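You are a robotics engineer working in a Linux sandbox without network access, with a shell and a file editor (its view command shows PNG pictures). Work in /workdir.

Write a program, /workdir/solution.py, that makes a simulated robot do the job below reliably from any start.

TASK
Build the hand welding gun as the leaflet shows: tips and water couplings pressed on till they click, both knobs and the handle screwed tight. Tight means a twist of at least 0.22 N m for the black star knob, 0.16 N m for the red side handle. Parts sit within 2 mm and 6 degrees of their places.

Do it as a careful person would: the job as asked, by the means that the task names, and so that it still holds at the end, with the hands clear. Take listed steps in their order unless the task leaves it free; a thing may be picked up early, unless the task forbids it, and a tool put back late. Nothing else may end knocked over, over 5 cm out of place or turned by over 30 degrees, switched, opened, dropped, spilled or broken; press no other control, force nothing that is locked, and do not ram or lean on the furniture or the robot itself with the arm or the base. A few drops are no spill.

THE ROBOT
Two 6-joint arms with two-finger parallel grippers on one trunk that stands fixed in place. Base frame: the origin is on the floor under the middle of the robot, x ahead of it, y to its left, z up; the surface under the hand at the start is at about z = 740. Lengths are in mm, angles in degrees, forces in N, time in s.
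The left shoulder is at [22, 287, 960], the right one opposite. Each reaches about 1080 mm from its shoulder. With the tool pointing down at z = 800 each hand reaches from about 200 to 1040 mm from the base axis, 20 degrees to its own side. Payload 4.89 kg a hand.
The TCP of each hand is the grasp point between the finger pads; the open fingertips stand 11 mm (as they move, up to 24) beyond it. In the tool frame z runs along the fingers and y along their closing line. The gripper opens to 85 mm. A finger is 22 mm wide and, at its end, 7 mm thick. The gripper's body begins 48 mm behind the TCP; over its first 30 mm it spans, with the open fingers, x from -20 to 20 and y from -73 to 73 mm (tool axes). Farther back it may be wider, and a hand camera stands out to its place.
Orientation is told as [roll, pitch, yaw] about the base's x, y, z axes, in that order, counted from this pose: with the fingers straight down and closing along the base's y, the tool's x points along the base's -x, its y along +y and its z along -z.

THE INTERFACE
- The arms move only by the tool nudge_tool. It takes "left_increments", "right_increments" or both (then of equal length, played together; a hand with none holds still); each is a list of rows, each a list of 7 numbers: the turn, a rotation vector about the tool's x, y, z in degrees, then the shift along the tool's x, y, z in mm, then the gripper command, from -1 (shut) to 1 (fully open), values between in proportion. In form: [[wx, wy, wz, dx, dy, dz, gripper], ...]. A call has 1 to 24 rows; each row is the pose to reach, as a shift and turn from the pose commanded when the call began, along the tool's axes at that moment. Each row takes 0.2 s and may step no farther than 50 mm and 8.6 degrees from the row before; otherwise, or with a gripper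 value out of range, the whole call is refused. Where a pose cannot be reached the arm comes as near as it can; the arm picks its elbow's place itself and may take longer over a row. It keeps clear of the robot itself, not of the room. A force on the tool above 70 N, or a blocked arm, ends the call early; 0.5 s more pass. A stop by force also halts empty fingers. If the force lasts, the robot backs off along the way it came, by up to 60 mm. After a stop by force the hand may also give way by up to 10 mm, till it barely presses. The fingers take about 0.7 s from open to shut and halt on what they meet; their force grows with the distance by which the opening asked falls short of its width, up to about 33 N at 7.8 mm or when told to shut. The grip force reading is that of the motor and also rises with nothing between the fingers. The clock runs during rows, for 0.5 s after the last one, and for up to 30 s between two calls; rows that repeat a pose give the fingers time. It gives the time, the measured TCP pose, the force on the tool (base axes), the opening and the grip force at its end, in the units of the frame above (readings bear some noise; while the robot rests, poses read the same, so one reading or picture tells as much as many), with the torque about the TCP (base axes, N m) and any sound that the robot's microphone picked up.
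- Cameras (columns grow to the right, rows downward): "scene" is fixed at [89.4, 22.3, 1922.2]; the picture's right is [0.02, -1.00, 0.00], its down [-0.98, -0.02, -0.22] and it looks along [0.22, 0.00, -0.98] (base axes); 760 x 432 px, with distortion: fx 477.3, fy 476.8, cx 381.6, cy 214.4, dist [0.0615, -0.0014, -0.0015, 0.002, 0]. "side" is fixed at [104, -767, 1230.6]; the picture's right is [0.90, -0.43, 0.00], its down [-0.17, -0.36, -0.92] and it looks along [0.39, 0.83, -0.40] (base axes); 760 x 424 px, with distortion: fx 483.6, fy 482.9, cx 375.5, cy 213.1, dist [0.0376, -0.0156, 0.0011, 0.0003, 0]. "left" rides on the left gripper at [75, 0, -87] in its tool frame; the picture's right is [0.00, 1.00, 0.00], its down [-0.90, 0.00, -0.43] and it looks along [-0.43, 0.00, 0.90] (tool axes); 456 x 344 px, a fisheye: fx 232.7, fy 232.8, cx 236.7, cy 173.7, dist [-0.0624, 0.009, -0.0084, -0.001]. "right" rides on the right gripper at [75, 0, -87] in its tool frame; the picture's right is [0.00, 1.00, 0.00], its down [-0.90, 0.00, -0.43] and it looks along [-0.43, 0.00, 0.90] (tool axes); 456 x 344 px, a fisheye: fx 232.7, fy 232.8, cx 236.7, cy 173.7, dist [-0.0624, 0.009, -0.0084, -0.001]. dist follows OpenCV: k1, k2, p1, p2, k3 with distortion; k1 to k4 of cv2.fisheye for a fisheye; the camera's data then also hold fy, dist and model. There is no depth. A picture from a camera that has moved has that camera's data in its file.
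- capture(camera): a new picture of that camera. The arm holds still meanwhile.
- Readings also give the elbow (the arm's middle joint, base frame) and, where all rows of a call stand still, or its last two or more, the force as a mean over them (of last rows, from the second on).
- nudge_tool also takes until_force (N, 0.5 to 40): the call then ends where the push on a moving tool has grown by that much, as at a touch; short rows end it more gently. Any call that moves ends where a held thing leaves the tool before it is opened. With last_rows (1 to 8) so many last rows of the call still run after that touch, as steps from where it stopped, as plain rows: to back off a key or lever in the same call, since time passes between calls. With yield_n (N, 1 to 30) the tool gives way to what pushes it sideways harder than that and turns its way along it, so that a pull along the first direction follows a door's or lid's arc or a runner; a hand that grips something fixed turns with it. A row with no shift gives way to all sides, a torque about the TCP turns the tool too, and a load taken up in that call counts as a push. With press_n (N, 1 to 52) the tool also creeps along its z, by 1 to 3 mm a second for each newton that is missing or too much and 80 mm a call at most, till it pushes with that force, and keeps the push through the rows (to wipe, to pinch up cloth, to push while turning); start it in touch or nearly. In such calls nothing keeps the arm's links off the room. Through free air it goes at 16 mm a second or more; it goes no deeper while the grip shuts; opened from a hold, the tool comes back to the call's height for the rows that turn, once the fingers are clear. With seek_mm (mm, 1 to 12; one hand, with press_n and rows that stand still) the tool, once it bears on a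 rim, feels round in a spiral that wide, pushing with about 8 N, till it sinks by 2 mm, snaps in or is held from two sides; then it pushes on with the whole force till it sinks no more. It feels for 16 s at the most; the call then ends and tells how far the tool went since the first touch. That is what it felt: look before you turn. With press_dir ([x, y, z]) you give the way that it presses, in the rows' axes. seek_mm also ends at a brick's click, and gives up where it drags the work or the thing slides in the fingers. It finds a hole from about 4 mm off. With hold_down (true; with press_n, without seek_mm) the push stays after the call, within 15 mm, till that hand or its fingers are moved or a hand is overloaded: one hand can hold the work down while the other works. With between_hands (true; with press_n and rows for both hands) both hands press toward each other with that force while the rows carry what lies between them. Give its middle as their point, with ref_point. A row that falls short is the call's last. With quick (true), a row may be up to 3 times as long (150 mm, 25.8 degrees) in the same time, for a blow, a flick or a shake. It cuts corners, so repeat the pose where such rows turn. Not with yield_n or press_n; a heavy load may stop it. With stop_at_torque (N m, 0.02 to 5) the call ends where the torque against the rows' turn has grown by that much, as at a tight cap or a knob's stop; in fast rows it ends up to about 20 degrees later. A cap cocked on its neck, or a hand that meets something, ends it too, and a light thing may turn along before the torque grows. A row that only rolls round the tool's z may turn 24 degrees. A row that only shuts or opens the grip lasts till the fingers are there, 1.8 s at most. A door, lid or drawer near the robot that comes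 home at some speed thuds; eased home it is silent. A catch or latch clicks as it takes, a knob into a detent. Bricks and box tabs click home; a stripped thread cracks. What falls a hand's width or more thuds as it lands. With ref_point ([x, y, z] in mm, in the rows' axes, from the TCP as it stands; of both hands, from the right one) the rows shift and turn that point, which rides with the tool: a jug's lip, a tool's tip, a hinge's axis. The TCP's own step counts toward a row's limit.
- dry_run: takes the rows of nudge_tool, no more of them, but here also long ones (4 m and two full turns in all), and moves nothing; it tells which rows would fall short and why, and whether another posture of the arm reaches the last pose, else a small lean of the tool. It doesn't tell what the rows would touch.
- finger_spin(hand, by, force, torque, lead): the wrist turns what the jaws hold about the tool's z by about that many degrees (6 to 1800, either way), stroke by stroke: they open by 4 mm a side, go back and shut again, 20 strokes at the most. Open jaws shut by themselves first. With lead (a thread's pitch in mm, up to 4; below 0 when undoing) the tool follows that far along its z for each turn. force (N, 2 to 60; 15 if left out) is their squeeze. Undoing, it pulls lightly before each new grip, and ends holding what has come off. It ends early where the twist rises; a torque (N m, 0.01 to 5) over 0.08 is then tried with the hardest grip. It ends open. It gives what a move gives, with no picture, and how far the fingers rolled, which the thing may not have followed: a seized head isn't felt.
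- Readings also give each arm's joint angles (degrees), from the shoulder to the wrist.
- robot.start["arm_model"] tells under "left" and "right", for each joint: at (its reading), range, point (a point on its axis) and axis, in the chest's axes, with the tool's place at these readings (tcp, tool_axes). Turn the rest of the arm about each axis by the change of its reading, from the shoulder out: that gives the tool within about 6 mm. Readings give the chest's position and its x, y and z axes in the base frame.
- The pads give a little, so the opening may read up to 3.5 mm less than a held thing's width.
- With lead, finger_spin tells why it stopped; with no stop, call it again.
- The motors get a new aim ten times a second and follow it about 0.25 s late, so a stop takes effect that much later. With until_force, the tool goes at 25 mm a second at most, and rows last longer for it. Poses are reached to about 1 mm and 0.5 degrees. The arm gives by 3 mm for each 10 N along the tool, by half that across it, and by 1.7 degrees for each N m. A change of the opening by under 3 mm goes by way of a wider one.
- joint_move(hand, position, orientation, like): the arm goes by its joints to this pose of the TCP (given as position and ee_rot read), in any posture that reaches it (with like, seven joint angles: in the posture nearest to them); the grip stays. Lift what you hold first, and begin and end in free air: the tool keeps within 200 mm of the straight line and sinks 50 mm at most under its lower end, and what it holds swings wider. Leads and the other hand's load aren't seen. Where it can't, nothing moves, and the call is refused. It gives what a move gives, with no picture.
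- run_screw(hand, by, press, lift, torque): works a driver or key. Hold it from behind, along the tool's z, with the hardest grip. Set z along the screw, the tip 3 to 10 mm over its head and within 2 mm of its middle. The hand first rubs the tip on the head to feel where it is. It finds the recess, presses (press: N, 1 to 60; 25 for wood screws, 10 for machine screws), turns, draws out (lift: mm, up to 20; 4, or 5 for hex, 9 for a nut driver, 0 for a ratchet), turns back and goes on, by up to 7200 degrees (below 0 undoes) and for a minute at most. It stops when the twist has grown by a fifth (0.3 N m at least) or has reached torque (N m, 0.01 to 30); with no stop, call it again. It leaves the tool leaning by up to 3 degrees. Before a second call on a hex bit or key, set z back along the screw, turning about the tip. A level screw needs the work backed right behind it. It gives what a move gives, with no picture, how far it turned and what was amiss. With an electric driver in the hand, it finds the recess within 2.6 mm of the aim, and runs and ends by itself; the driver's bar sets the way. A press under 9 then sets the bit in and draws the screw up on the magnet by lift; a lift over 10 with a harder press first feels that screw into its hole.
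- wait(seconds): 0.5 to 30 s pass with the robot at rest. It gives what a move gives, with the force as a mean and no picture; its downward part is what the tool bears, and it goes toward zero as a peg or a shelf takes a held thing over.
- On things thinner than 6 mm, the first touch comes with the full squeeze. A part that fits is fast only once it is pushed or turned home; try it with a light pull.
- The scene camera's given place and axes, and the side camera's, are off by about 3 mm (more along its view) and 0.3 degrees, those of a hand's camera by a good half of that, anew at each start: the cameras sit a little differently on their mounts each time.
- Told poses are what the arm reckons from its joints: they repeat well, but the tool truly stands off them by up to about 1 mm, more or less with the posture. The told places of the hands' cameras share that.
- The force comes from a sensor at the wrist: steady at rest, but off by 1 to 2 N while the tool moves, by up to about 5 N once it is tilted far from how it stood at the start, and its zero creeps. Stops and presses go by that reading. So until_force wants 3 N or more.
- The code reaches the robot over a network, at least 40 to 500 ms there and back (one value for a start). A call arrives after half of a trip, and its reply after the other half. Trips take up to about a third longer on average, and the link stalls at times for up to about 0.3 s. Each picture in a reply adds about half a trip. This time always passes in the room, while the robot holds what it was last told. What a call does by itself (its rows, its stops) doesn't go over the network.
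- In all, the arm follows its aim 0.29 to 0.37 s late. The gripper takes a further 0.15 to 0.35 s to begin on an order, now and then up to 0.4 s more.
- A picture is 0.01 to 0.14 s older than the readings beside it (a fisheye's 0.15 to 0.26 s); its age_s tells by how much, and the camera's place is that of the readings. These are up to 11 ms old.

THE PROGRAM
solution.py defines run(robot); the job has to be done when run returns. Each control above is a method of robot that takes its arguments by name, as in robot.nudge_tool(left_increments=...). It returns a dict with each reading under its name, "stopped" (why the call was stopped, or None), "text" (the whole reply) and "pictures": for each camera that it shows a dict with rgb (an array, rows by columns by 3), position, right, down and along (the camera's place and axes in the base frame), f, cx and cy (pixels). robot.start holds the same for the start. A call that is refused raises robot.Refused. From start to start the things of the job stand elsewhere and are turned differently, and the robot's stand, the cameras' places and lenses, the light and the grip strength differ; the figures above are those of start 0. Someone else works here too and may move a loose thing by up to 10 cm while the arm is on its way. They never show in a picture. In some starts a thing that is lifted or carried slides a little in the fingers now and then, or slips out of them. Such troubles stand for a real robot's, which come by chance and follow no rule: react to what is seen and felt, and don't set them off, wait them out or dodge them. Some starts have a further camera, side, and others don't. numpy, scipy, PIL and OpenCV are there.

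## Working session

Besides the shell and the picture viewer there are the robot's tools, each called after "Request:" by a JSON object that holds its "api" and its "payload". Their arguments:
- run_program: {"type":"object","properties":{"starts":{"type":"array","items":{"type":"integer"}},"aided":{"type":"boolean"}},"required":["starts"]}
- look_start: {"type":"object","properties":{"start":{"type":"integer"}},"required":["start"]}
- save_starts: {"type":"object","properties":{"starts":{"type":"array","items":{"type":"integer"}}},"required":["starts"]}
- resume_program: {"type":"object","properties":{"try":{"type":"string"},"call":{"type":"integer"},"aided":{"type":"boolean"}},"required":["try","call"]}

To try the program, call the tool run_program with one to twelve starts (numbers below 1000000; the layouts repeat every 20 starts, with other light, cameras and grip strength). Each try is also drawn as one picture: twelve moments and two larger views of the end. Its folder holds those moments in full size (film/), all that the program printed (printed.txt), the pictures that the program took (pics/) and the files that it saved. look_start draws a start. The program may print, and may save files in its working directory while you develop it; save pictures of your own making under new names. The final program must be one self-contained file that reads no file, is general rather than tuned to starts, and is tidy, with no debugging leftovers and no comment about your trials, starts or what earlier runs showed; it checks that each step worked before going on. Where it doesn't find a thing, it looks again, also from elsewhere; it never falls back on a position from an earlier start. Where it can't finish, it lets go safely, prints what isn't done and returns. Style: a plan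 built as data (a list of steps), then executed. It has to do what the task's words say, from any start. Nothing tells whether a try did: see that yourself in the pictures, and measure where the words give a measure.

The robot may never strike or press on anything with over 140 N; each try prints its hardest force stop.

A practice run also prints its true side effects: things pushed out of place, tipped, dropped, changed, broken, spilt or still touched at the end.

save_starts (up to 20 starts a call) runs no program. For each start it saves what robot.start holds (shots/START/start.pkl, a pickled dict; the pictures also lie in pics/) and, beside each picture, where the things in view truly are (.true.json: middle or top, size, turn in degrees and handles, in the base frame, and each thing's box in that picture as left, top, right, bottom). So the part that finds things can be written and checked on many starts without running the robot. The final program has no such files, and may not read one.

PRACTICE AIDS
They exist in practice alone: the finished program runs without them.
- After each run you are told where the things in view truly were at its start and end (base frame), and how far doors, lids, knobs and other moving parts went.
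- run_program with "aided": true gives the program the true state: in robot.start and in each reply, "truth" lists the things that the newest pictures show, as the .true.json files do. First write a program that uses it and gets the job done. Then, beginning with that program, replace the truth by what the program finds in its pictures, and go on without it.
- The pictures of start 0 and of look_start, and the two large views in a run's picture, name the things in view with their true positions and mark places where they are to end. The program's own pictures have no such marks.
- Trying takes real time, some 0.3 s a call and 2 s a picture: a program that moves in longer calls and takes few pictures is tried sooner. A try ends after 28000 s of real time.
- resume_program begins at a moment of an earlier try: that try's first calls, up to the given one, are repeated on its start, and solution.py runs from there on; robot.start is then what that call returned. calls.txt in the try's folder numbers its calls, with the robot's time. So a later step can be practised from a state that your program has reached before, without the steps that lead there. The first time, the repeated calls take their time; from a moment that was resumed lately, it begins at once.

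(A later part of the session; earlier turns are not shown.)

```bash
cd /workdir; cat src/c_models.py src/cc_kinds.py
```

```text
# ------------------------------------------------------------------ the jig and the parts
# The gun's frame has its origin on the bench under the pivot pin, x toward the tips and
# y toward the long arm's side. Each part's frame has its origin on its underside.

PIVOT, STUD_PLAIN, STUD_THREADED = (0, 0), (-35, -110), (15, -110)
STUD_BUS, STUD_ARM = (41, -57), (41, 0)
POST, ARM_EYE = (-83, -130), (-83, 0)
SOCKET_BLUE, SOCKET_RED, STUD_HANDLE = (-157, -107), (-157, -67), (-157, -12)
STUB_X = 119.0                      # the stubs that take the tips
DECK = 36.0                         # height of the gun's base plate


def jig_shape():
    s = Shape("navy")
    s.solid(rectangle(-207, 100, -143, 35), 0, 13)
    s.colour = "steel"
    s.block(-192, 70.8, -141.8, 21.1, 25, DECK - 0.3, rounded=14, spacing=5)
    s.post(*STUD_HANDLE, 3.6, 82, 93, samples=3)
    s.post(*POST, 9.75, DECK + 3, 57.8, "e")
    s.hole(*POST, 4.6, 50, 57.8)
    s.post(*PIVOT, 5.8, DECK, 48, samples=3)
    s.post(*PIVOT, 3.85, 54, 102.5, samples=10)
    s.post(*STUD_PLAIN, 3.85, 41, 86, samples=10)
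    s.post(*STUD_PLAIN, 2.5, 86, 92, samples=0)
    s.post(*STUD_THREADED, 3.85, 41, 102.5, samples=10)
    s.post(*STUD_BUS, 3.85, 57, 75)
    s.post(*STUD_BUS, 2.5, 75, 80, samples=0)
    s.colour = "cream"
    s.block(78.8, 91, -125, 15, 13, 40, rounded=3, spacing=5)
    s.block(-71.2, -54.8, -8.2, 8.2, DECK, 41, rounded=2)
    s.colour = "copper"
    s.block(-124, 35.5, -119.8, -100.2, DECK, 40, rounded=2, spacing=5)
    s.block(-124, 27, -67.1, -46.9, DECK, 41, rounded=2, spacing=5)
    s.block(26.8, 68.7, -68.1, -45.9, DECK, 57, rounded=2)
    s.colour = "teal"
    s.solid(rectangle(-190, -124, -123, 13), DECK, 82)
    for socket, colour in ((SOCKET_BLUE, "blue"), (SOCKET_RED, "red")):
        s.colour = colour
        s.post(*socket, 13.85, 82, 82.7, "e", samples=0)
        s.colour = "brass"
        s.post(*socket, 8.8, 82, 92.6, "e", samples=0)
        s.hole(*socket, 5.4, 85, 92.6)
    return s


def leaflet_shape():
    """A folded card; x runs from its front edge to the back."""
    s = Shape("cream")
    s.solid([(0, 0), (280, 0), (140, 268)], -252, 252, step((0, 0, 0, 90, 0, 0)))
    s.line([(0, 252), (0, -252)], 0, 10)
    s.line(rectangle(0, 302, -252, 252)[::-1] + [(0, 252)], 0, 10, step((0, 0, 0, 0, -62.4, 0)))
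    return s


def rack_shape():
    s = Shape("cream")
    s.block(-88, 88, -20, 20, 0, 23, rounded=4)
    for x in (-67, -22, 22, 67):
        s.hole(x, 0, 5, 10, 23)
    return s


def tray_shape():
    s = Shape("cream")
    s.block(-17, 17, -44, 44, 0, 8, rounded=3)
    return s


def bush_shape():
    s = Shape("brass")
    s.post(0, 0, 14.9, 0, 5.3, "se", samples=0)
    s.post(0, 0, 8.85, 5.3, 21, "se")
    s.hole(0, 0, 7, 0, 21)
    return s


def long_arm_shape():
    s = Shape("copper")
    for k in (1, -1):
        s.line([(-93, k * 8.7), (-21.8, k * 8.7), (-5, k * 14.8)], 16)
        s.line([(5, k * 14.8), (21.8, k * 8.7), (128, k * 8.7)], 16)
    for x in (-93.8, 129.3):
        s.line([(x, -7.5), (x, 7.5)], 16)
    s.solid(rectangle(-93.8, 129.3, -8.7, 8.7), 0, 16)
    s.solid([(-22, -8.7), (0, -15.5), (22, -8.7), (22, 8.7), (0, 15.5), (-22, 8.7)], 0, 16)
    s.hole(*PIVOT, 9.8, 0, 16)
    s.hole(*ARM_EYE, 4.75, 0, 16)
    s.rod((STUB_X, -9, 8), (STUB_X, -25, 8), 5.5, samples=0)
    s.colour = "steel"
    s.post(*STUD_ARM, 3.8, 16, 34)
    s.post(*STUD_ARM, 2.5, 34, 40, samples=0)
    return s


def short_arm_shape():
    s = Shape("copper")
    s.block(-65.8, 115.1, -8.7, 8.7, 0, 15.8, rounded=2)
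    for x in (0, -50):
        s.hole(x, 0, 4.75, 0, 16)
    s.rod((STUB_X - 15, 9, 8), (STUB_X - 15, 25, 8), 5.5, samples=0)
    return s


def cylinder_shape():
    s = Shape("steel")
    s.post(65, 0, 10.2, 12, 22, "e", samples=0)
    lug = [(-47, 10.6), *arc(-65, 0, 10.6, 90, 270, 9), (-47, -10.6)]
    s.line(lug, 22)
    s.solid(lug, 12, 22)
    for x in (-65, 65):
        s.hole(x, 0, 4.4, 12, 22)
    s.rod((-33, 0, 17), (21, 0, 17), 15.2, samples=12)
    s.rod((36, 0, 17), (55, 0, 17), 3.6)
    for x in (-40, 28):
        s.colour = "navy"
        s.solid(rectangle(x - 7, x + 7, -17, 17), 0, 34)
        s.colour = "brass"
        s.post(x, 0, 4, 34, 39.3, "e", samples=0)
    return s


def pin_shape():
    s = Shape("steel")
    s.post(0, 0, 2.5, 0, 3, samples=0)
    s.post(0, 0, 3.85, 3, 22.5)
    s.post(0, 0, 8.8, 22.5, 36, "se")
    return s


def shunt_shape():
    s = Shape("copper")
    for y in (-28.5, 28.5):
        s.block(-11.6, 15.9, y - 9.8, y + 9.8, 0, 14, rounded=1.5)
        s.hole(0, y, 4.7, 0, 14)
    for radius in (24, 32.1):
        s.line(arc(16, 0, radius, -80, 80, 25), 14)
    for a in range(-90, 90, 30):
        s.solid(arc(16, 0, 32.1, a, a + 30, 3) + arc(16, 0, 24, a + 30, a, 2), 0, 14)
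    return s


def tube_shape(radius, height, colour):
    s = Shape(colour)
    s.post(0, 0, radius, 0, height, "se")
    s.hole(0, 0, 4.3, 0, height)
    return s


def plate_shape():
    s = Shape("yellow")
    rim = [*arc(0, 55, 15, 90, 162, 5), *arc(-35, -55, 15, 162, 270, 7), *arc(15, -55, 15, 270, 334, 5),
           *arc(41, -2, 15, 334, 360, 3), *arc(41, 55, 15, 0, 90, 6)]
    s.solid(rim, 0, 4.5)
    s.line(rim + rim[:1], 4.3, 4)
    for x, y in (PIVOT, STUD_PLAIN, STUD_THREADED):
        s.hole(x, y + 55, 4.4, 0, 4.3)
    s.solid([(-10, 4), (28, 4), *arc(9, 17.5, 19, 0, 180, 7)], -6, 6, step((0, 0, 0, 90, 0, 0)))
    return s


def knob_shape():
    s = Shape("black")
    s.post(0, 0, 9, 0, 6, samples=0)
    s.post(0, 0, 13, 6, 22, samples=0)
    s.hole(0, 0, 4.7, 0, 22)
    for a in range(0, 360, 60):
        x, y = 12.7 * np.cos(np.radians(a)), 12.7 * np.sin(np.radians(a))
        s.post(x, y, 5.1, 6, 20.5, samples=0)
        s.line(arc(x, y, 5.1, a - 70, a + 70, 7), 20.5)
    return s


def tip_shape():
    """Axis z, from the mouth to the nose."""
    s = Shape("copper")
    s.post(0, 0, 7.9, 0, 17.5, "s", samples=8)
    s.post(0, 0, 5, 17.5, 22.5, samples=0)
    s.ring((0, 0, 22.6), 3.5, count=12)
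    return s


def coupling_shape(colour):
    s = Shape(colour)
    s.post(0, 0, 9.35, 11, 28, "se", samples=6)
    s.colour = "brass"
    s.post(0, 0, 4.85, 0, 11)
    s.post(0, 0, 4, 28, 41)
    s.ring((0, 0, 41), 3.5, count=16)
    return s


def handle_shape():
    s = Shape("red")
    s.post(0, 0, 18.8, 0, 6, "se", samples=0)
    s.post(0, 0, 14.3, 6, 82.2, "e", samples=14)
    s.post(0, 0, 11.4, 82.2, 85.3, "e", samples=0)
    return s


def reach_of_fingers(opening):
    """How far the fingertips stand beyond the TCP."""
    return np.sqrt(57.5 ** 2 - (opening / 2 - 5.7) ** 2) - 33.2


def gripper_boxes(opening):
    """The hand as boxes (x0, x1, y0, y1, z0, z1) in the tool's frame; fingers first, camera last."""
    tip, inner = reach_of_fingers(opening), opening / 2
    finger = [(11, inner, inner + 7.5, tip - 20, tip),
              (11, inner, inner + 13, tip - 38, tip - 20),
              (14, inner + 2, inner + 31, tip - 58, tip - 38),
              (20, min(inner + 2, 12), max(inner + 31, 62), -80, tip - 48)]
    boxes = [(-x, x, *sorted((k * y0, k * y1)), z0, z1) for x, y0, y1, z0, z1 in finger for k in (1, -1)]
    return boxes + [(-30, 30, -40, 40, -90, -62), (-42, 42, -42, 42, -200, -80), (40, 95, -20, 20, -115, -70)]


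class Kind:
    """A sort of thing: its shape, the ways it can rest on the bench, and how many there are."""

    def __init__(self, name, shape, count=1, period=360, tilts=(0,), stands=0.0):
        self.name, self.shape, self.count = name, shape, count
        self.period = period        # turn about its z after which it looks the same; 0 if round
        corners = shape.corners()
        self.middle = (corners.min(0) + corners.max(0)) / 2
        self.radius = np.linalg.norm((corners - self.middle)[:, :2], axis=1).max()
        self.rests = []
        for tilt in tilts:
            frame = step((0, 0, 0, 0, tilt, 0))
            self.rests.append(shifted(frame, (0, 0, stands - apply(frame, corners)[:, 2].min())))

    def yaws(self, rest):
        """The turns worth trying when searching for it."""
        period = self.period if abs(self.rests[rest][2, 2]) > 0.99 else 360
        return np.arange(0, period, np.clip(250 / self.radius, 2, 15)) if period else np.zeros(1)

    def mistaken_turn(self, rest):
        return 100 if self.radius > 30 or abs(self.rests[rest][2, 2]) < 0.99 else 360


JIG = Kind("jig", jig_shape())
LEAFLET = Kind("leaflet", leaflet_shape())
RACK = Kind("rack", rack_shape(), period=180)
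TRAY = Kind("tray", tray_shape(), period=180)
BUSH = Kind("flanged bush", bush_shape(), 1, 0, (0, 111, 180))
LONG_ARM = Kind("long arm", long_arm_shape())
SHORT_ARM = Kind("short arm", short_arm_shape())
CYLINDER = Kind("air cylinder", cylinder_shape())
PIN = Kind("clevis pin", pin_shape(), 2, 0, (0, 90, 180))
SHUNT = Kind("shunt", shunt_shape())
COLLAR = Kind("steel collar", tube_shape(9.9, 11.8, "steel"), 2, 0, (0, 90))
SPACER = Kind("nylon spacer", tube_shape(10.9, 26, "cream"), 3, 0, (0, 90))
PLATE = Kind("side plate", plate_shape())
KNOB = Kind("star knob", knob_shape(), 2, 60, (0, 180))
TIP = Kind("tip", tip_shape(), 2, 0, (90,), 8)
HANDLE = Kind("side handle", handle_shape(), 1, 0, (0, 93.4))
RED_COUPLING = Kind("red coupling", coupling_shape("red"), 1, 0, (0, 90))
BLUE_COUPLING = Kind("blue coupling", coupling_shape("blue"), 1, 0, (0, 90))


class Thing:
    def __init__(self, kind, frame):
        self.kind, self.frame = kind, frame

    @property
    def middle(self):
        return apply(self.frame, self.kind.middle)
```

```bash
cd /workdir; cat src/d_vision.py src/e_detect.py
```

```text
# ------------------------------------------------------------------ pictures

class View:
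    """One picture of a hand's fisheye camera, with the place it was taken from."""

    def __init__(self, picture, side, tool, opening, mount):
        self.rgb = np.asarray(picture["rgb"], np.float32)
        self.focal = np.array([picture["f"], picture["fy"]])
        self.centre = np.array([picture["cx"], picture["cy"]])
        self.lens = np.r_[np.asarray(picture["dist"], float)[::-1], 1.0]
        axes = np.array([picture["right"], picture["down"], picture["along"]], float).T
        self.told = pose(picture["position"], Rotation.from_matrix(axes).as_matrix())
        self.side, self.tool, self.opening = side, tool, opening
        self.remount(mount)

    def remount(self, mount):
        self.frame = self.told @ mount
        self.eye = self.frame[:3, 3]
        height, width = self.rgb.shape[:2]
        clear = np.zeros((height, width), np.uint8)
        cv2.circle(clear, (width // 2, height // 2), int(0.485 * width), 1, -1)
        clear[:4] = clear[-4:] = 0
        for x0, x1, y0, y1, z0, z1 in gripper_boxes(self.opening)[:-2]:
            corners = np.array(list(itertools.product((x0 - 1, x1 + 1), (y0 - 1, y1 + 1), (z0, z1 + 1))))
            outline = cv2.convexHull(self.project(apply(self.tool, corners)).astype(np.int32))
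            cv2.fillConvexPoly(clear, outline, 0)
        self.clear = clear

    def pixels(self, local):
        """Pixels of points given in the camera's axes."""
        off_axis = np.hypot(local[..., 0], local[..., 1]) + 1e-9
        angle = np.minimum(np.arctan2(off_axis, local[..., 2]), 1.5)
        scale = angle * np.polyval(self.lens, angle ** 2) / off_axis
        return local[..., :2] * scale[..., None] * self.focal + self.centre

    def project(self, points):
        return self.pixels(apply(inverse(self.frame), points))

    def shows(self, pixels):
        return sample(self.clear, pixels, cv2.INTER_NEAREST) > 0

    def edge_offsets(self, pixels, normals, reach):
        """How far along each normal the likeliest edge lies, and how distinct it is (0 to 1)."""
        along = np.arange(-reach - 1.5, reach + 1.51, 0.5)
        lines = pixels[:, None] + along[None, :, None] * normals[:, None]
        sideways = (normals[:, ::-1] * (-1, 1))[:, None]
        profile = sum(sample(self.rgb, lines + k * sideways, cv2.INTER_CUBIC) for k in (-1, 0, 1)) / 3
        slope = np.linalg.norm(profile[:, 3:] - profile[:, :-3], axis=2) / 1.5
        along = (along[3:] + along[:-3]) / 2
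        before, here, after = slope[:, :-2], slope[:, 1:-1], slope[:, 2:]
        merit = np.where((here >= after) & (here > before),
                         here ** 0.7 * np.exp(-(along[1:-1] / reach) ** 2), 0)
        best = np.arange(len(pixels)), merit.argmax(1)
        a, b, c = before[best], here[best], after[best]
        found = merit[best] > 0
        offsets = along[1:-1][best[1]] + 0.25 * (a - c) / np.minimum(a - 2 * b + c, -1e-6)
        return np.where(found, offsets, 0), found * b ** 2 / (b ** 2 + 12.0 ** 2)


def sample(image, pixels, how=cv2.INTER_LINEAR):
    grid = np.asarray(pixels, np.float32)
    if grid.ndim == 2:
        return cv2.remap(image, grid[None], None, how)[0]
    return cv2.remap(image, grid, None, how)


def visible_edges(shape, view, local, blockers):
    """The edge points that a view shows of a shape at pose local (in the camera's axes)."""
    eye = inverse(local)[:3, 3]
    points, tangents = shape.edges(eye)
    pixels = view.pixels(apply(local, points))
    keep = view.shows(pixels) & (np.abs((unit(eye - points) * tangents).sum(1)) < 0.95)
    keep[keep] = ~shape.hides(points[keep], eye)
    for other, place in blockers:
        into = inverse(place) @ view.frame
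        keep[keep] = ~other.hides(apply(into @ local, points[keep]), into[:3, 3], 0.5)
    points, tangents, pixels = points[keep], tangents[keep], pixels[keep]
    direction = unit(view.pixels(apply(local, points + 0.1 * tangents)) - pixels)
    return points, pixels, direction[:, ::-1] * (1, -1)


def adjust(shape, views, local_pose, sigma, reaches, blockers=()):
    """Finds the numbers for which local_pose(view, numbers) lays the shape on the pictures' edges.

    sigma tells how far each number may be from zero. Also gives the share of the edges that
    are borne out by the pictures.
    """
    sigma = np.asarray(sigma, float)
    free = np.flatnonzero(sigma)
    numbers, support = np.zeros(len(sigma)), 0.0
    stiffness = (0.6 / sigma[free]) ** 2
    for reach in reaches:
        slopes, misses, weights = [], [], []
        for view in views:
            points, pixels, normals = visible_edges(shape, view, local_pose(view, numbers), blockers)
            if len(points) == 0:
                continue
            offsets, distinct = view.edge_offsets(pixels, normals, reach)
            moved = [view.pixels(apply(local_pose(view, numbers + 0.01 * np.eye(len(sigma))[k]), points))
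                     for k in free]
            slopes.append(((np.array(moved) - pixels) * normals).sum(2).T / 0.01)
            misses.append(offsets)
            weights.append(distinct)
        if sum(map(len, misses)) < 12:
            return numbers, 0.0
        slopes, misses, weights = np.vstack(slopes), np.concatenate(misses), np.concatenate(weights)
        change = np.zeros(len(free))
        for softness in (1.0, 0.6, 0.4, 0.3, 0.25, 0.25):
            weight = weights / (1 + ((misses - slopes @ change) / (softness * reach)) ** 2)
            change = np.linalg.solve(slopes.T @ (slopes * weight[:, None]) + np.diag(stiffness),
                                     slopes.T @ (weight * misses) - stiffness * numbers[free])
        numbers[free] += change
        support = float(np.mean(weights * np.exp(-(misses - slopes @ change) ** 2)))
    return numbers, support


ON_BENCH = (8, 8, 0, 0, 0, 15)


def fit(shape, guess, views, sigma=ON_BENCH, reaches=(5, 4, 3, 2, 1.5), about=None, blockers=()):
    """The pose near guess that suits the pictures best, and its support; sigma is in about's axes."""
    about = pose(guess[:3, 3]) if about is None else about
    relative = inverse(about) @ guess
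    numbers, support = adjust(shape, views, lambda view, n: inverse(view.frame) @ about @ step(n) @ relative,
                              sigma, reaches, blockers)
    return about @ step(numbers) @ relative, support


# ------------------------------------------------------------------ finding things by colour and outline

# Each material from shade to glare, in multiples of the bench's colour.
MATERIALS = {
    "bench": [(0.55, 0.55, 0.55), (1.25, 1.25, 1.26)],
    "black": [(0.12, 0.115, 0.12), (0.9, 0.84, 0.9)],
    "steel": [(0.8, 0.76, 0.79), (3.0, 2.83, 3.0)],
    "cream": [(1.1, 1.0, 0.94), (3.0, 2.76, 2.7)],
    "copper": [(0.6, 0.33, 0.22), (1.7, 1.08, 0.83), (3.6, 2.7, 2.2)],
    "brass": [(0.5, 0.38, 0.15), (1.55, 1.25, 0.72), (3.0, 2.6, 1.7)],
    "yellow": [(1.2, 0.9, 0.3), (2.1, 1.66, 0.68), (3.0, 2.4, 1.1)],
    "red": [(0.7, 0.13, 0.12), (1.45, 0.5, 0.45), (1.9, 1.0, 1.0)],
    "blue": [(0.2, 0.35, 0.8), (0.65, 0.83, 1.4), (1.1, 1.25, 1.8)],
    "navy": [(0.35, 0.42, 0.55), (0.95, 1.0, 1.17)],
    "teal": [(0.45, 0.53, 0.57), (1.1, 1.15, 1.23)],
}
CHANNEL = {name: k for k, name in enumerate(MATERIALS)}
CELL, STOREY = 2.0, 4.0             # grid of the search, across and upward
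HALF_SHEET = 200                    # pixels for 45 degrees in a view turned to look straight down


def bench_colour(views):
    """The colour that the bench has in one camera's pictures."""
    return np.median([np.median(v.rgb[40:190, 130:330].reshape(-1, 3), 0) for v in views], 0)


def materials_of(rgb, bench):
    """For each pixel and material, how much better that material suits it than the bench does."""
    def tone(colours):
        logs = np.log(colours + 0.08 * bench) - np.log(bench)
        return np.c_[logs.mean(1), logs[:, 0] - logs[:, 1], logs[:, 2] - logs[:, 1]].astype(np.float32)

    pixels, likeness = tone(rgb), []
    for shades in MATERIALS.values():
        shades = np.exp(ndimage.zoom(np.log(shades), (12 / len(shades), 1), order=1))
        tones = tone(np.minimum(shades * bench, 255.0))
        spread = 0.022 + 0.2 * np.linalg.norm(tones[:, 1:], axis=1)
        weights = np.c_[np.full(len(tones), 0.12), spread, spread].astype(np.float32) ** -2
        gaps = weights @ pixels.T ** 2 - 2 * (weights * tones) @ pixels.T + (weights * tones ** 2).sum(1)[:, None]
        likeness.append((1 + gaps.min(0) / 6) ** -4)
    likeness = np.array(likeness).T
    rivals = likeness[:, :1] + 0.03
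    shares = likeness / (likeness + rivals)
    shares[:, 0] = likeness[:, 0] / (rivals[:, 0] + likeness[:, 1:].max(1) / 2)
    return shares


class Evidence:
    """The materials that some views show above a stretch of the bench, known things left out."""

    def __init__(self, views, bench, low, high, known=()):
        self.origin = np.floor(np.array(low) / CELL).astype(int)
        self.size = np.ceil(np.array(high) / CELL).astype(int) - self.origin
        self.views, self.storeys = views, {}
        self.sheets = [self._sheet(view, bench[view.side], known) for view in views]

    @staticmethod
    def _sheet(view, bench, known):
        """The view as seen straight down: weighted material shares, and last the weight."""
        slopes = np.stack(np.mgrid[-HALF_SHEET:HALF_SHEET, -HALF_SHEET:HALF_SHEET], -1) / HALF_SHEET
        rays = unit(np.dstack([slopes, -np.ones(slopes.shape[:2])]))
        pixels = view.project(view.eye + rays)
        weight = view.shows(pixels) * np.clip(-rays[..., 2] - 0.69, 0, 1) ** 2 * (1000 / (view.eye[2] - TABLE)) ** 2
        for thing in known:
            for solid in thing.kind.shape.solids:
                corners = apply(thing.frame, solid.corners) - view.eye
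                corners = HALF_SHEET * (1 + corners[:, 1::-1] / np.maximum(-corners[:, 2:], 10))
                outline = cv2.convexHull(np.round(corners).astype(np.int32))
                cv2.polylines(cv2.fillConvexPoly(weight, outline, 0), [outline], True, 0, 3)
        seen = weight > 0
        sheet = np.zeros((*weight.shape, len(MATERIALS) + 1), np.float32)
        sheet[seen, :-1] = materials_of(sample(view.rgb, pixels)[seen], bench) * weight[seen, None]
        sheet[..., -1] = weight
        return sheet

    def storey(self, level):
        """Material shares (0 to 255) on the grid at one height; middling where nothing is seen."""
        if level not in self.storeys:
            total = np.zeros((*self.size, len(MATERIALS) + 1), np.float32) + 0.004
            total[..., -1] = 0.01
            for view, sheet in zip(self.views, self.sheets):
                reach = (view.eye[2] - TABLE - level * STOREY) / CELL
                foot = view.eye[:2] / CELL - self.origin
                low, high = np.clip([foot - reach, foot + reach], 0, self.size).astype(int)
                if np.all(high > low):
                    x, y = HALF_SHEET * (1 + (low - foot) / reach)
                    mapping = np.array([[HALF_SHEET / reach, 0, y], [0, HALF_SHEET / reach, x]])
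                    total[low[0]:high[0], low[1]:high[1]] += cv2.warpAffine(
                        sheet, mapping, tuple(map(int, high - low))[::-1], flags=cv2.INTER_LINEAR | cv2.WARP_INVERSE_MAP)
            self.storeys[level] = (255 * total[..., :-1] / total[..., -1:]).astype(np.uint8)
        return self.storeys[level]

    def share(self, cells, height, colour):
        """Share of a material at grid cells, 0 to 1."""
        x, y = np.clip(cells[..., 0], 0, self.size[0] - 1), np.clip(cells[..., 1], 0, self.size[1] - 1)
        return self.storey(round(height / STOREY))[x, y, CHANNEL[colour]] / 255

    def search(self, kind, rest, count):
        """The likeliest few poses of a kind of thing lying in one of its rests, with their scores."""
        places, heights, colours, inside = stencil(kind, rest)
        yaws = kind.yaws(rest)
        offsets = np.round(np.einsum("aij,pj->pai", turn(yaws[:, None] * UP)[:, :2, :2], places - places[0]) / CELL)
        offsets = offsets.astype(int)
        cells = np.argwhere(self.storey(round(heights[0] / STOREY))[..., CHANNEL[colours[0]]] > 115)
        turns = np.tile(np.arange(len(yaws)), len(cells))
        cells, scores = np.repeat(cells, len(yaws), 0), np.zeros(len(turns))
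        for k in range(len(places)):
            share = self.share(cells + offsets[k, turns], heights[k], colours[k])
            scores += (share if inside[k] else 1 - share) / len(places)
            if k % 6 == 5 and len(scores) > 4000:
                best = np.argpartition(-scores, len(scores) // 2)[:len(scores) // 2]
                cells, turns, scores = cells[best], turns[best], scores[best]
        found = []
        while len(found) < count and np.any(scores > 0.58):
            k = scores.argmax()
            frame = flat(*(cells[k] + self.origin) * CELL, TABLE, yaws[turns[k]]) @ flat(*-places[0], 0)
            found.append((frame @ kind.rests[rest], scores[k]))
            alike = np.abs(wrap(yaws[turns] - yaws[turns[k]])) < kind.mistaken_turn(rest)
            scores[alike & (np.linalg.norm(cells - cells[k], axis=1) * CELL < 6 + kind.radius / 2)] = 0
        return found


@functools.cache
def stencil(kind, rest):
    """Test points of a resting thing: place, height, material, and whether it should be there."""
    frame = kind.rests[rest]
    origin, heights, colours = kind.shape.relief(frame, border=6)
    gap, nearest = ndimage.distance_transform_edt(colours == "", return_indices=True)
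    holes = [apply(frame, centre)[:2] - origin for centre, _ in kind.shape.holes] if abs(frame[2, 2]) > 0.99 else []
    grid = np.stack(np.indices(heights.shape), -1)
    whole = heights < 100
    for centre, (_, radius) in zip(holes, kind.shape.holes):
        whole &= np.linalg.norm(grid - centre, axis=2) > radius + 0.5

    def scatter(mask, count):
        cells = np.argwhere(mask)
        chosen = [cells[np.linalg.norm(cells - cells.mean(0), axis=1).argmin()]]
        distance = np.full(len(cells), np.inf)
        while len(chosen) < min(count, len(cells)):
            distance = np.minimum(distance, np.linalg.norm(cells - chosen[-1], axis=1))
            chosen.append(cells[distance.argmax()])
        return chosen

    areas = {c: ndimage.binary_erosion(whole & (colours == c), iterations=2 if kind.radius > 30 else 1)
             for c in dict.fromkeys(solid.colour for solid in kind.shape.solids)}
    areas = [area for area in areas.values() if area.sum() > 12]
    total = sum(area.sum() ** 0.5 for area in areas)
    points = [(k / 48 * total / area.sum() ** 0.5, cell, True) for area in areas
              for k, cell in enumerate(scatter(area, round(48 * area.sum() ** 0.5 / total)))]
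    rim = (gap > 3) & (gap <= 4.5) & whole[tuple(nearest)]
    points += [((k + 1) / 32, cell, False) for k, cell in enumerate(scatter(rim, 32))]
    points += [(0.3, np.round(centre).astype(int), False) for centre in holes for _ in range(8 // len(holes))]
    _, cells, inside = zip(*sorted(points, key=lambda point: point[0]))
    source = tuple(nearest[(slice(None), *np.transpose(cells))])
    return np.array(cells) + origin, heights[source], colours[source], inside


def best_views(views, point, count):
    """The views that show a point largest and most squarely."""
    def worth(view):
        away = view.eye - point
        return view.shows(view.project([point]))[0] * unit(away)[2] ** 2 / np.linalg.norm(away)

    return sorted((view for view in views if worth(view) > 0), key=worth)[-count:]
```

```bash
cd /workdir; cat src/f_arm.py; cat dev/lib.py dev/data.py dev/debug.py dev/mk.sh dev/t4.py
```

```text
# ------------------------------------------------------------------ one arm

POINTING_DOWN = np.diag([-1.0, 1.0, -1.0])
FULLY_OPEN = 85.0


class Trouble(Exception):
    """A step did not go as it should."""


def hand_at(position, yaw=0.0, pitch=0.0):
    """A tool pose; with a positive pitch the fingers lean toward the camera."""
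    return pose(position, turn((0, 0, yaw)) @ turn((0, pitch, 0)) @ POINTING_DOWN)


class Arm:
    def __init__(self, robot, side):
        self.robot, self.side = robot, side
        self.mount = np.eye(4)          # correction of the camera's told place
        self.asked = FULLY_OPEN         # opening last asked for
        self._take(robot.start)
        self.aim, self.arrivals = self.tool, 6      # the commanded pose; readings it rests on
        model = robot.start["arm_model"][side]
        chest = pose(robot.start["chest position"], np.array(robot.start["chest axes"], float).T)
        self.used = [k for k, axis in enumerate(model["axis"]) if np.any(axis)]
        self.home = np.array(model["at"], float)[self.used]
        self.axes = unit(np.array(model["axis"], float)[self.used] @ chest[:3, :3].T)
        self.anchors = apply(chest, np.array(model["point"], float)[self.used])
        self.home_tool = self.tool
        self.limits = np.array(model["range"], float)[self.used] + (6, -6)
        self.limits[2] += (12, -1)

    def _take(self, reply):
        side = self.side
        rotation = Rotation.from_euler("xyz", reply[side + "_ee_rot"], degrees=True).as_matrix()
        self.tool = pose(reply[side + "_position"], rotation @ POINTING_DOWN)
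        self.force = np.array(reply[side + "_ft_force"], float)
        self.torque = np.array(reply[side + "_wrist_torque"], float)
        self.opening = float(reply[side + "_gripper_width"])
        self.joints = np.array(reply[side + "_joint angles"], float)
        self.stopped, self.text = reply.get("stopped"), reply.get("text", "")
        return reply

    @property
    def position(self):
        return self.tool[:3, 3].copy()

    def forward(self, joints):
        """The tool's pose at these joint angles, and how it moves with each."""
        frame, axes, anchors = np.eye(4), [], []
        rotations = turn(self.axes * (joints - self.home)[:, None])
        for axis, anchor, rotation in zip(self.axes, self.anchors, rotations):
            axes.append(frame[:3, :3] @ axis)
            anchors.append(apply(frame, anchor))
            frame = frame @ pose(anchor - rotation @ anchor, rotation)
        frame = frame @ self.home_tool
        return frame, np.c_[np.radians(np.cross(axes, frame[:3, 3] - np.array(anchors))), axes].T

    def solve(self, target):
        """Joint angles for a tool pose, in the posture of the start; None if it is out of reach."""
        def bearing(frame):
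            out = frame[:3, 3] - self.anchors[0]
            return np.degrees(np.arctan2(out[1], out[0]))

        swing = bearing(target) - bearing(self.home_tool)
        spin = yaw_of(target @ inverse(self.home_tool)) - swing
        joints = self.home + (swing * self.axes[0, 2], 0, 0, 0, 0, spin * self.axes[5, 2])
        for _ in range(30):
            frame, jacobian = self.forward(joints)
            miss = np.r_[target[:3, 3] - frame[:3, 3], turn_of(target @ inverse(frame))]
            if np.abs(miss).max() < 0.3:
                joints[5] = wrap(joints[5])
                inside = np.all((joints > self.limits[:, 0]) & (joints < self.limits[:, 1]))
                return joints if inside else None
            change = np.linalg.solve(jacobian.T @ jacobian + 1e-4 * np.eye(6), jacobian.T @ miss)
            joints = joints + change * min(1.0, 20 / np.abs(change).max())
        return None

    def way_to(self, target, start=None, stride=40.0, twist=7.5):
        """Poses on the straight line to target, turning the way that the wrist's range allows."""
        start = self.aim if start is None else start
        spin = yaw_of(target @ inverse(start))
        if abs(spin) > 5:
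            first, last = self.solve(start), self.solve(target)
            if first is not None and last is not None:
                needed = (last - first)[[0, 5]] @ self.axes[[0, 5], 2]
                spin += 360 * round((needed - spin) / 360)
        lean = turn_of(turn((0, 0, -spin)) @ target[:3, :3] @ start[:3, :3].T)
        shift = target[:3, 3] - start[:3, 3]
        count = int(max(np.linalg.norm(shift) / stride, (abs(spin) + np.linalg.norm(lean)) / twist)) + 1
        return [pose(start[:3, 3] + t * shift, turn((0, 0, t * spin)) @ turn(t * lean) @ start[:3, :3])
                for t in np.arange(1, count + 1) / count]

    def _arrived(self, goal):
        """Keeps track of the commanded pose, which is lost whenever a move ends somewhere else."""
        miss = None if goal is None else np.r_[self.position - goal[:3, 3], turn_of(self.tool @ inverse(goal))]
        if miss is None or np.abs(miss).max() > 1.5:
            self.aim, self.arrivals = self.tool, 0
        else:
            self.arrivals = min(self.arrivals + 1, 6)
            miss /= self.arrivals
            self.aim = pose(goal[:3, 3] + miss[:3], turn(miss[3:]) @ goal[:3, :3])

    def play(self, poses, opening=None, **options):
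        """Runs through a list of tool poses."""
        if opening is not None:
            self.asked = float(np.clip(opening, 0, FULLY_OPEN))
        grip = 2 * self.asked / FULLY_OPEN - 1
        for first in range(0, len(poses), 24):
            stretch = [inverse(self.aim) @ p for p in poses[first:first + 24]]
            rows = [[*map(float, turn_of(p)), *map(float, p[:3, 3]), grip] for p in stretch]
            self._take(self.robot.nudge_tool(**{self.side + "_increments": rows}, **options))
            if self.stopped or "press_n" in options:
                self._arrived(None)
            elif np.abs(np.array(rows)[:, :6]).max() > 0.01:
                self._arrived(self.aim @ stretch[-1])
            if self.stopped:
                break

    def move(self, target, opening=None, stride=40.0, **options):
        self.play(self.way_to(target, stride=stride) + [target], opening, **options)

    def grip(self, opening):
        self.play([self.aim], opening)

    def spin(self, **options):
        self._take(self.robot.finger_spin(hand=self.side, **options))
        self._arrived(None)
        self.asked = self.opening

    def look(self):
        picture = self.robot.capture(camera=self.side)["pictures"][self.side]
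        return View(picture, self.side, self.tool, self.opening, self.mount)
import sys,glob,pickle,time
sys.path.insert(0,'/workdir/dev')
for _f in sorted(glob.glob('/workdir/src/[a-y]*.py')): exec(compile(open(_f).read(),_f,'exec'))
from sheet import sheet
from truth import truth
np.set_printoptions(precision=2,suppress=True,linewidth=200)
def rundir(n):
    r,_,s=str(n).partition(':'); return sorted(glob.glob(f'/workdir/runs/{int(r):03d}_start{s or "*"}'))[0]
def lv(run,k):
    d=pickle.load(open(f'{rundir(run)}/views/{k:03d}.pkl','rb')); v=View.__new__(View); v.__dict__.update(d); v.rgb=v.rgb.astype(np.float32); v.number=k
    v.remount(inverse(v.told)@v.frame); return v
def nviews(run): return len(glob.glob(f'{rundir(run)}/views/*.pkl'))
def old(c,opening=85.):
    tool=pose(c['pose'][0],c['pose'][1]); return View(c,tool,opening,np.eye(4))
def draw(v,items=(),sc=2,crop=None,mask=False):
    im=cv2.resize(v.rgb.astype(np.uint8),None,fx=sc,fy=sc,interpolation=cv2.INTER_CUBIC); allp=[]
    if mask:
        cs,_=cv2.findContours(cv2.resize(v.clear,None,fx=sc,fy=sc,interpolation=cv2.INTER_NEAREST),cv2.RETR_LIST,cv2.CHAIN_APPROX_NONE); cv2.drawContours(im,cs,-1,(255,0,255),1)
    for shape,P,*col in items:
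        _,px,_=visible_edges(shape,v,inverse(v.frame)@P,()); allp.append(px)
        for p in px: cv2.circle(im,tuple(np.round((p+.5)*sc*8-4).astype(int)),8,col[0] if col else (0,255,0),-1,cv2.LINE_AA,3)
    if crop is not None and len(allp[0]):
        lo=np.maximum(allp[0].min(0)-crop,0)*sc; hi=(allp[0].max(0)+crop)*sc; im=im[int(lo[1]):int(hi[1]),int(lo[0]):int(hi[0])]
    return im
def show(ims,cols,size=None,labels=None,out='/workdir/t.png'):
    if size: ims=[cv2.resize(i,None,fx=min(size[0]/i.shape[1],size[1]/i.shape[0]),fy=min(size[0]/i.shape[1],size[1]/i.shape[0]),interpolation=cv2.INTER_AREA) for i in ims]
    sheet(ims,cols,out,labels)
from lib import *
import os
RUNS={s:(f'8:{s}' if s<22 else f'9:{s}') for s in (20,21,22,23,24,25,26,27,28,31,35,36,38,39)}
def load(s):
    V=[lv(RUNS[s],k) for k in range(nviews(RUNS[s]))]
    return [v for v in V if v.tool[2,3]>1000],[v for v in V if v.tool[2,3]<=1000]
def trueG(s):
    m=np.mean([t['centre'] for t in truth(s) if 'tip' in t['name']],0); return flat(m[0]+210.5,m[1]+61,740,-90)
def calibrated(s):
    hi,lo=load(s); jig=jig_shape(); G=trueG(s); out={}
    for side in ('left','right'):
        vs=[v for v in lo if v.side==side]
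        if len(vs)<3: continue
        n,sup=adjust(jig,vs,lambda v,n: inverse(v.told@step(n[:6]))@G@step(n[6:]),(2,2,2,.2,.2,.2,5,5,1,0,0,3),(6,5,4,3,2,1.5,1.5))
        out[side]=(n,sup)
        for v in hi+lo:
            if v.side==side: v.remount(step(n[:6]))
    return hi,lo,out
if __name__=='__main__':
    ims=[]
    for s in RUNS:
        hi,lo,out=calibrated(s)
        for side in ('left','right'):
            med=np.array([np.median(v.rgb[40:190,130:330].reshape(-1,3),0) for v in hi if v.side==side])
            print(s,side[0],np.median(med,0),med[:,1].astype(int),*(out[side] if side in out else ()))


# ---- development only
import pickle as _pk, os as _os
_LOG = open('log.txt', 'w')
np.set_printoptions(precision=2, suppress=True, linewidth=200)
def log(*a):
    print(*a, file=_LOG, flush=True)
_N = [0]
_take0 = Arm._take
def _take1(self, reply):
    r = _take0(self, reply)
    _N[0] += 1
    extra = [l for l in self.text.split('\n') if not l.startswith(('time_s', 'left_', 'right_', 'chest', 'left joints', 'right joints'))]
    log(f"  #{getattr(self.robot,'_n',0)} t={reply.get('time_s')} {self.side[0]} p={self.position} r={reply[self.side+'_ee_rot']} F={self.force} T={self.torque} w={self.opening} g={reply[self.side+'_gripper_force']}", *extra)
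    return r
Arm._take = _take1
_look0 = Arm.look
_V = [0]
def _look1(self):
    v = _look0(self)
    _os.makedirs('views', exist_ok=True)
    d = dict(v.__dict__); d['rgb'] = v.rgb.astype(np.uint8); d.pop('clear'); d['side'] = self.side
    d = {k: x for k, x in d.items() if not k.startswith('_')}
    _pk.dump(d, open(f'views/{_V[0]:03d}.pkl', 'wb'))
    log(f'  view {_V[0]}'); v.number = _V[0]
    _V[0] += 1
    return v
Arm.look = _look1
#!/bin/bash
# mk.sh [experiment.py] : build solution.py with debugging
cd /workdir; export LC_ALL=C; cat src/[a-y]*.py dev/debug.py ${1:-src/z_main.py} > solution.py; python3 -m py_compile solution.py
from data import *
ims=[]
for s in RUNS:
    hi,lo=load(s); t0=time.time()
    bench={side:bench_colour([v for v in hi if v.side==side]) for side in ('left','right')}
    E=Evidence(hi,bench,(150,-650),(1150,950)); t1=time.time(); G=trueG(s)
    o=[]
    for kind in (JIG,LEAFLET):
        for P,sc in E.search(kind,0,3):
            Q,sup=fit(kind.shape,P,best_views(hi,apply(P,kind.middle)*(1,1,0)+(0,0,760),6),(10,10,0,0,0,3),(6,4,3,2))
            o.append(f'{kind.name[0]} {Q[:2,3]-G[:2,3]} {yaw_of(Q):.1f} {sc:.2f} {sup:.2f}')
    print(s,f'{t1-t0:.1f} {time.time()-t1:.1f}',' | '.join(o))
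```

```bash
cd /workdir; cat dev/e3.py; cat dev/e5.py; cat dev/t3.py | head -40; cat dev/truth.py dev/sv.py dev/lg.sh
```

```text
JIG=jig_shape()
SH=dict(bush=bush_shape(),long=long_arm_shape(),short=short_arm_shape(),cyl=cylinder_shape(),pin=pin_shape(),shunt=shunt_shape(),collar=tube_shape(9.9,11.8,'steel'),spacer=tube_shape(10.9,26,'cream'),plate=plate_shape(),knob=knob_shape(),tip=tip_shape(),red=coupling_shape('red'),blue=coupling_shape('blue'),handle=handle_shape())
ROUND={'bush','pin','collar','spacer','red','blue','handle'}
class J: pass
def travel(arm,T,z=915,opening=None):
    a=shifted(arm.aim,(0,0,max(0,z-arm.aim[2,3]))); b=shifted(T,(0,0,max(0,z-T[2,3])))
    arm.play(arm.way_to(a)+arm.way_to(b,a)+arm.way_to(T,b,25)+[T],opening)
def calib(arm):
    views=[]
    for yaw,pitch,dx,dy in ((0,0,-55,-58),(80,10,-20,-58),(120,-10,-100,-58),(-40,20,-55,-30),(-80,0,-120,-58),(-120,10,0,-58)):
        cam=turn((0,0,yaw))@[15+pitch*3,0,0]
        arm.move(hand_at(apply(J.G,(dx,dy,150))+cam,yaw,pitch)); views.append(arm.look())
    n,s=adjust(JIG,views,lambda v,n: inverse(v.told@step(n[:6]))@J.G@step(n[6:]),(2,2,2,.2,.2,.2,5,5,1,0,0,3),(6,5,4,3,2,1.5,1.5))
    log('calib',n,s); arm.mount=step(n[:6]); arm.G=J.G@step(n[6:])
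def use(side):
    arm=J.arms[side]
    if J.busy is not arm:
        if J.busy: travel(J.busy,hand_at((400,650 if J.busy.side=='left' else -650,1050)))
        J.busy=arm
    return arm
def pick(side,name,P,gx,tipz,gyaw,width,pre=16):
    """gyaw: tool yaw in the part's frame"""
    arm=use(side); sh=SH[name]; log('== pick',name)
    grip=hand_at((gx[0],gx[1],tipz+reach_of_fingers(width)),gyaw); op=min(85,width+pre)
    travel(arm,shifted(P@grip,(0,0,50+reach_of_fingers(op)-reach_of_fingers(width))),opening=op)
    v=arm.look(); P,s=fit(sh,P,[v],(8,8,0,0,0,0 if name in ROUND else 10),(8,6,4,3,2,1.5)); log('fit',P[:3,3],yaw_of(P),s)
    arm.move(shifted(P@grip,(0,0,40)),stride=20); arm.move(P@grip,stride=5,until_force=4)
    arm.grip(0); v=arm.look()
    held=inverse(arm.tool)@P
    Q,s=fit(sh,P,[v],(2,2,0,0,0,0 if name in ROUND else 3),(4,3,2,1.5)); held=inverse(arm.tool)@Q; log('held',held[:3,3],turn_of(held@grip),s,'nominal',inverse(grip)[:3,3])
    return arm,held
def put(arm,name,held,seat,entry,width,force=5):
    sh=SH[name]; log('== put',name); S=arm.G@seat
    travel(arm,shifted(S@inverse(held),(0,0,entry-seat[2,3]+8)),z=930)
    v=arm.look()
    Q,s=fit(sh,arm.tool@held,[v],(2,1,2,0,3,0),(4,3,2,1.5),about=arm.tool); h2=inverse(arm.tool)@Q; log('held now',h2[:3,3]-held[:3,3],turn_of(h2@inverse(held)),s)
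    G,s=fit(JIG,arm.G,[v],(2,2,0,0,0,0.3),(3,2,1.5),about=pose(S[:3,3]),blockers=[(sh,Q)]+J.placed); log('jig',(G@seat)[:3,3]-S[:3,3],yaw_of(G),s)
    T=S@inverse(held)
    arm.move(shifted(T,(0,0,-2)),stride=4,until_force=force)
    log('seat miss',arm.position-T[:3,3])
    if arm.position[2]-T[2,3]>1.5:
        arm.look()
        arm.play([arm.aim]*4,press_n=8,seek_mm=4); log('after seek',arm.position-T[:3,3])
        if arm.position[2]-T[2,3]>1.5:
            arm.move(shifted(arm.aim,(0,0,T[2,3]-2-arm.aim[2,3])),stride=4,until_force=force); log('seat miss',arm.position-T[:3,3])
    arm.grip(width+8); arm.move(shifted(arm.aim,(0,0,60)),stride=15); v=arm.look()
    Q,s=fit(sh,S,[v],(2,2,0,0,0,0 if name in ROUND else 3),(4,3,2,1.5),blockers=J.placed+[(JIG,arm.G)]); log('placed',Q[:3,3]-S[:3,3],yaw_of(Q),s)
    J.placed.append((sh,Q))
def F(x,y,yaw=0): return flat(x,y,740,yaw)
def setup(robot):
    J.G=flat(495.5,170.1,740,-90); J.arms={s:Arm(robot,s) for s in ('left','right')}; J.busy=None; J.placed=[]
def run(robot):
    setup(robot); J.busy=J.arms['left']
    for s in ('right','left'):
        arm=use(s); travel(arm,hand_at((480,210,950))); calib(arm)
    def do(side,name,P,gx,tipz,gyaw,width,seat,entry):
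        arm,held=pick(side,name,P,gx,tipz,gyaw,width); put(arm,name,held,seat,entry,width)
    do('left','bush',F(261,3),(0,0),8,90,17.7,flat(0,0,36,90),103)
    do('left','long',F(288.8,579.6,-75),(34,0),3,0,17.4,flat(0,0,41),103)
    do('left','short',F(431,538.5,-99),(25,0),3,0,17.4,flat(15,-110,41),104)
    do('left','cyl',F(461.7,681.1,11),(-6,0),8,0,30.4,flat(-83,-65,45,90),60)
    do('left','pin',F(599,198),(0,0),25,0,17.6,flat(-83,0,44.5,90),68)
    do('left','pin',F(482,31),(0,0),25,0,17.6,flat(-83,-130,44.5,90),68)
    do('left','shunt',F(635,556.3,-136),(4,0),3,180,76.6,flat(41,-28.5,57),82)
import json
def run(robot):
    arms={s:Arm(robot,s) for s in ('left','right')}
    seen={}
    def note(r):
        t=r.get('truth') or []
        for x in (t['things'] if isinstance(t,dict) else t):
            if x['name']=='copper gun tip': seen[tuple(x['centre'])]=1
    note(robot.start)
    def park(a): a.move(hand_at((400,650 if a.side=='left' else -650,1050)))
    park(arms['right'])
    for side,ys in (('left',(750,500,250)),('right',(0,-250,-500))):
        a=arms[side]
        for k,y in enumerate(ys):
            for x in (330,500,670,820)[::1 if k%2==0 else -1]:
                T=hand_at((x,y,1040))
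                if a.solve(T) is None: log('skip',x,y); continue
                a.move(T); a.look()
        park(a)
    note(robot.capture(camera='scene'))
    json.dump(list(seen),open('tips.json','w'))
    mid=np.mean(list(seen),0); G=flat(mid[0]+210.5,mid[1]+61,740,-90)
    for side in ('right','left'):
        a=arms[side]; a.move(hand_at((G[0,3]-55,G[1,3]+55,1050)))
        for yaw,pitch,dx,dy in ((0,0,-55,-58),(80,10,-20,-58),(120,-10,-100,-58),(-40,20,-55,-30),(-80,0,-120,-58),(-120,10,0,-58)):
            cam=turn((0,0,yaw))@[15+pitch*3,0,0]
            T=hand_at(apply(G,(dx,dy,150))+cam,yaw,pitch)
            if a.solve(T) is None: log('skip',side,yaw); continue
            a.move(T); a.look()
        a.move(hand_at((G[0,3]-55,G[1,3]+55,1050))); park(a)
from data import *
from t2 import balance
SH={'flanged bush':bush_shape(),'long copper arm':long_arm_shape(),'short copper arm':short_arm_shape(),'air cylinder':cylinder_shape(),'clevis pin':pin_shape(),'copper shunt':shunt_shape(),'steel collar':tube_shape(9.9,11.8,'steel'),'nylon spacer':tube_shape(10.9,26,'cream'),'yellow side plate':plate_shape(),'black star knob':knob_shape()}
def tpose(t):
    sh=SH[t['name']]; yaw=t['yaw']+(90 if 'cylinder' in t['name'] else 0); c=sh.corners(); m=(c.min(0)+c.max(0))/2; m[2]=0
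    return flat(*t['centre'][:2],740,yaw)@pose(-m)
if __name__=='__main__':
  S={}
  for s in RUNS:
    if s==35: continue
    hi,lo,out=calibrated(s); balance(hi,lo)
    items=[(t['name'],SH[t['name']],tpose(t)) for t in truth(s) if t['name'] in SH]+[('jig',jig_shape(),trueG(s))]
    for name,sh,P in items:
        r=sh.relief(P,1.0,2)
        for c in set(r.colours.ravel())-{''}:
            m=ndimage.binary_erosion(r.colours==c,iterations=2 if name!='jig' or c not in('red','blue') else 1)
            ij=np.argwhere(m); pts=np.c_[ij+r.origin,r.heights[m]]
            for h,rad in sh.holes: pts=pts[np.linalg.norm(pts[:,:2]-apply(P,h)[:2],axis=1)>rad+1.5]
            if len(pts)==0: continue
            pts=pts[np.random.permutation(len(pts))[:60]]
            for v in hi+lo:
                px=v.project(pts); ok=v.shows(px)&(unit(v.eye-pts)[:,2]>0.78)&~sh.hides(apply(inverse(P),pts),apply(inverse(P),v.eye))
                if ok.any():
                    rgb=sample(v.rgb,px[ok]); S.setdefault((c,name),[]).append((rgb/v.bench)[rgb.max(1)<245])
    G=trueG(s); pts=np.c_[G[0,3]+np.random.uniform(-260,120,400),G[1,3]+np.random.uniform(-500,500,400),np.full(400,740.)]
    for v in hi+lo:
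        px=v.project(pts); ok=v.shows(px)&(unit(v.eye-pts)[:,2]>0.78)&(np.abs(pts[:,1]-G[1,3]-55)>220)
        if ok.any(): S.setdefault(('bench',''),[]).append(sample(v.rgb,px[ok])/v.bench)
  for k in sorted(S):
    a=np.vstack(S[k]); a=a[np.argsort(a.sum(1))]; n=len(a)
    print(k,n,*[np.median(a[int(n*q):int(n*(q+.04))+1],0) for q in (.03,.25,.5,.75,.95)])
    if k[0]=='bench':
        l=np.log(a); print(np.percentile(l[:,0]-l[:,1],[5,16,50,84,95]),np.percentile(l[:,2]-l[:,1],[5,16,50,84,95]),np.percentile(l[:,1],[5,16,50,84,95]))
import json,glob
def truth(s):
    seen={}
    for f in glob.glob(f'/workdir/shots/{s%20}/pics/*.true.json'):
        for t in json.load(open(f))['things']:
            seen[(t['name'],tuple(t['centre']))]=t
    return [seen[k] for k in sorted(seen)]
from lib import *
# sv.py run cols scale k...
run,cols,sc=sys.argv[1],int(sys.argv[2]),float(sys.argv[3]); ks=[]
for a in sys.argv[4:]:
    ks+=list(range(int(a.split('-')[0]),int(a.split('-')[1])+1)) if '-' in a else [int(a)]
ks=[k for k in ks if k<nviews(run)]
show([draw(lv(run,k),sc=sc) for k in ks],cols,labels=ks)
#!/bin/bash
# lg.sh run[:start]
r=${1%%:*}; s='*'; [[ $1 == *:* ]] && s=${1##*:}
cat /workdir/runs/$(printf %03d $r)_start$s/log.txt | sed -e 's/stopped in row \([0-9]*\) (\w* hand): the force on the tool changed by as much as was asked.*/TOUCH\1/' -e 's/\[ */[/g' -e 's/  */ /g'
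```

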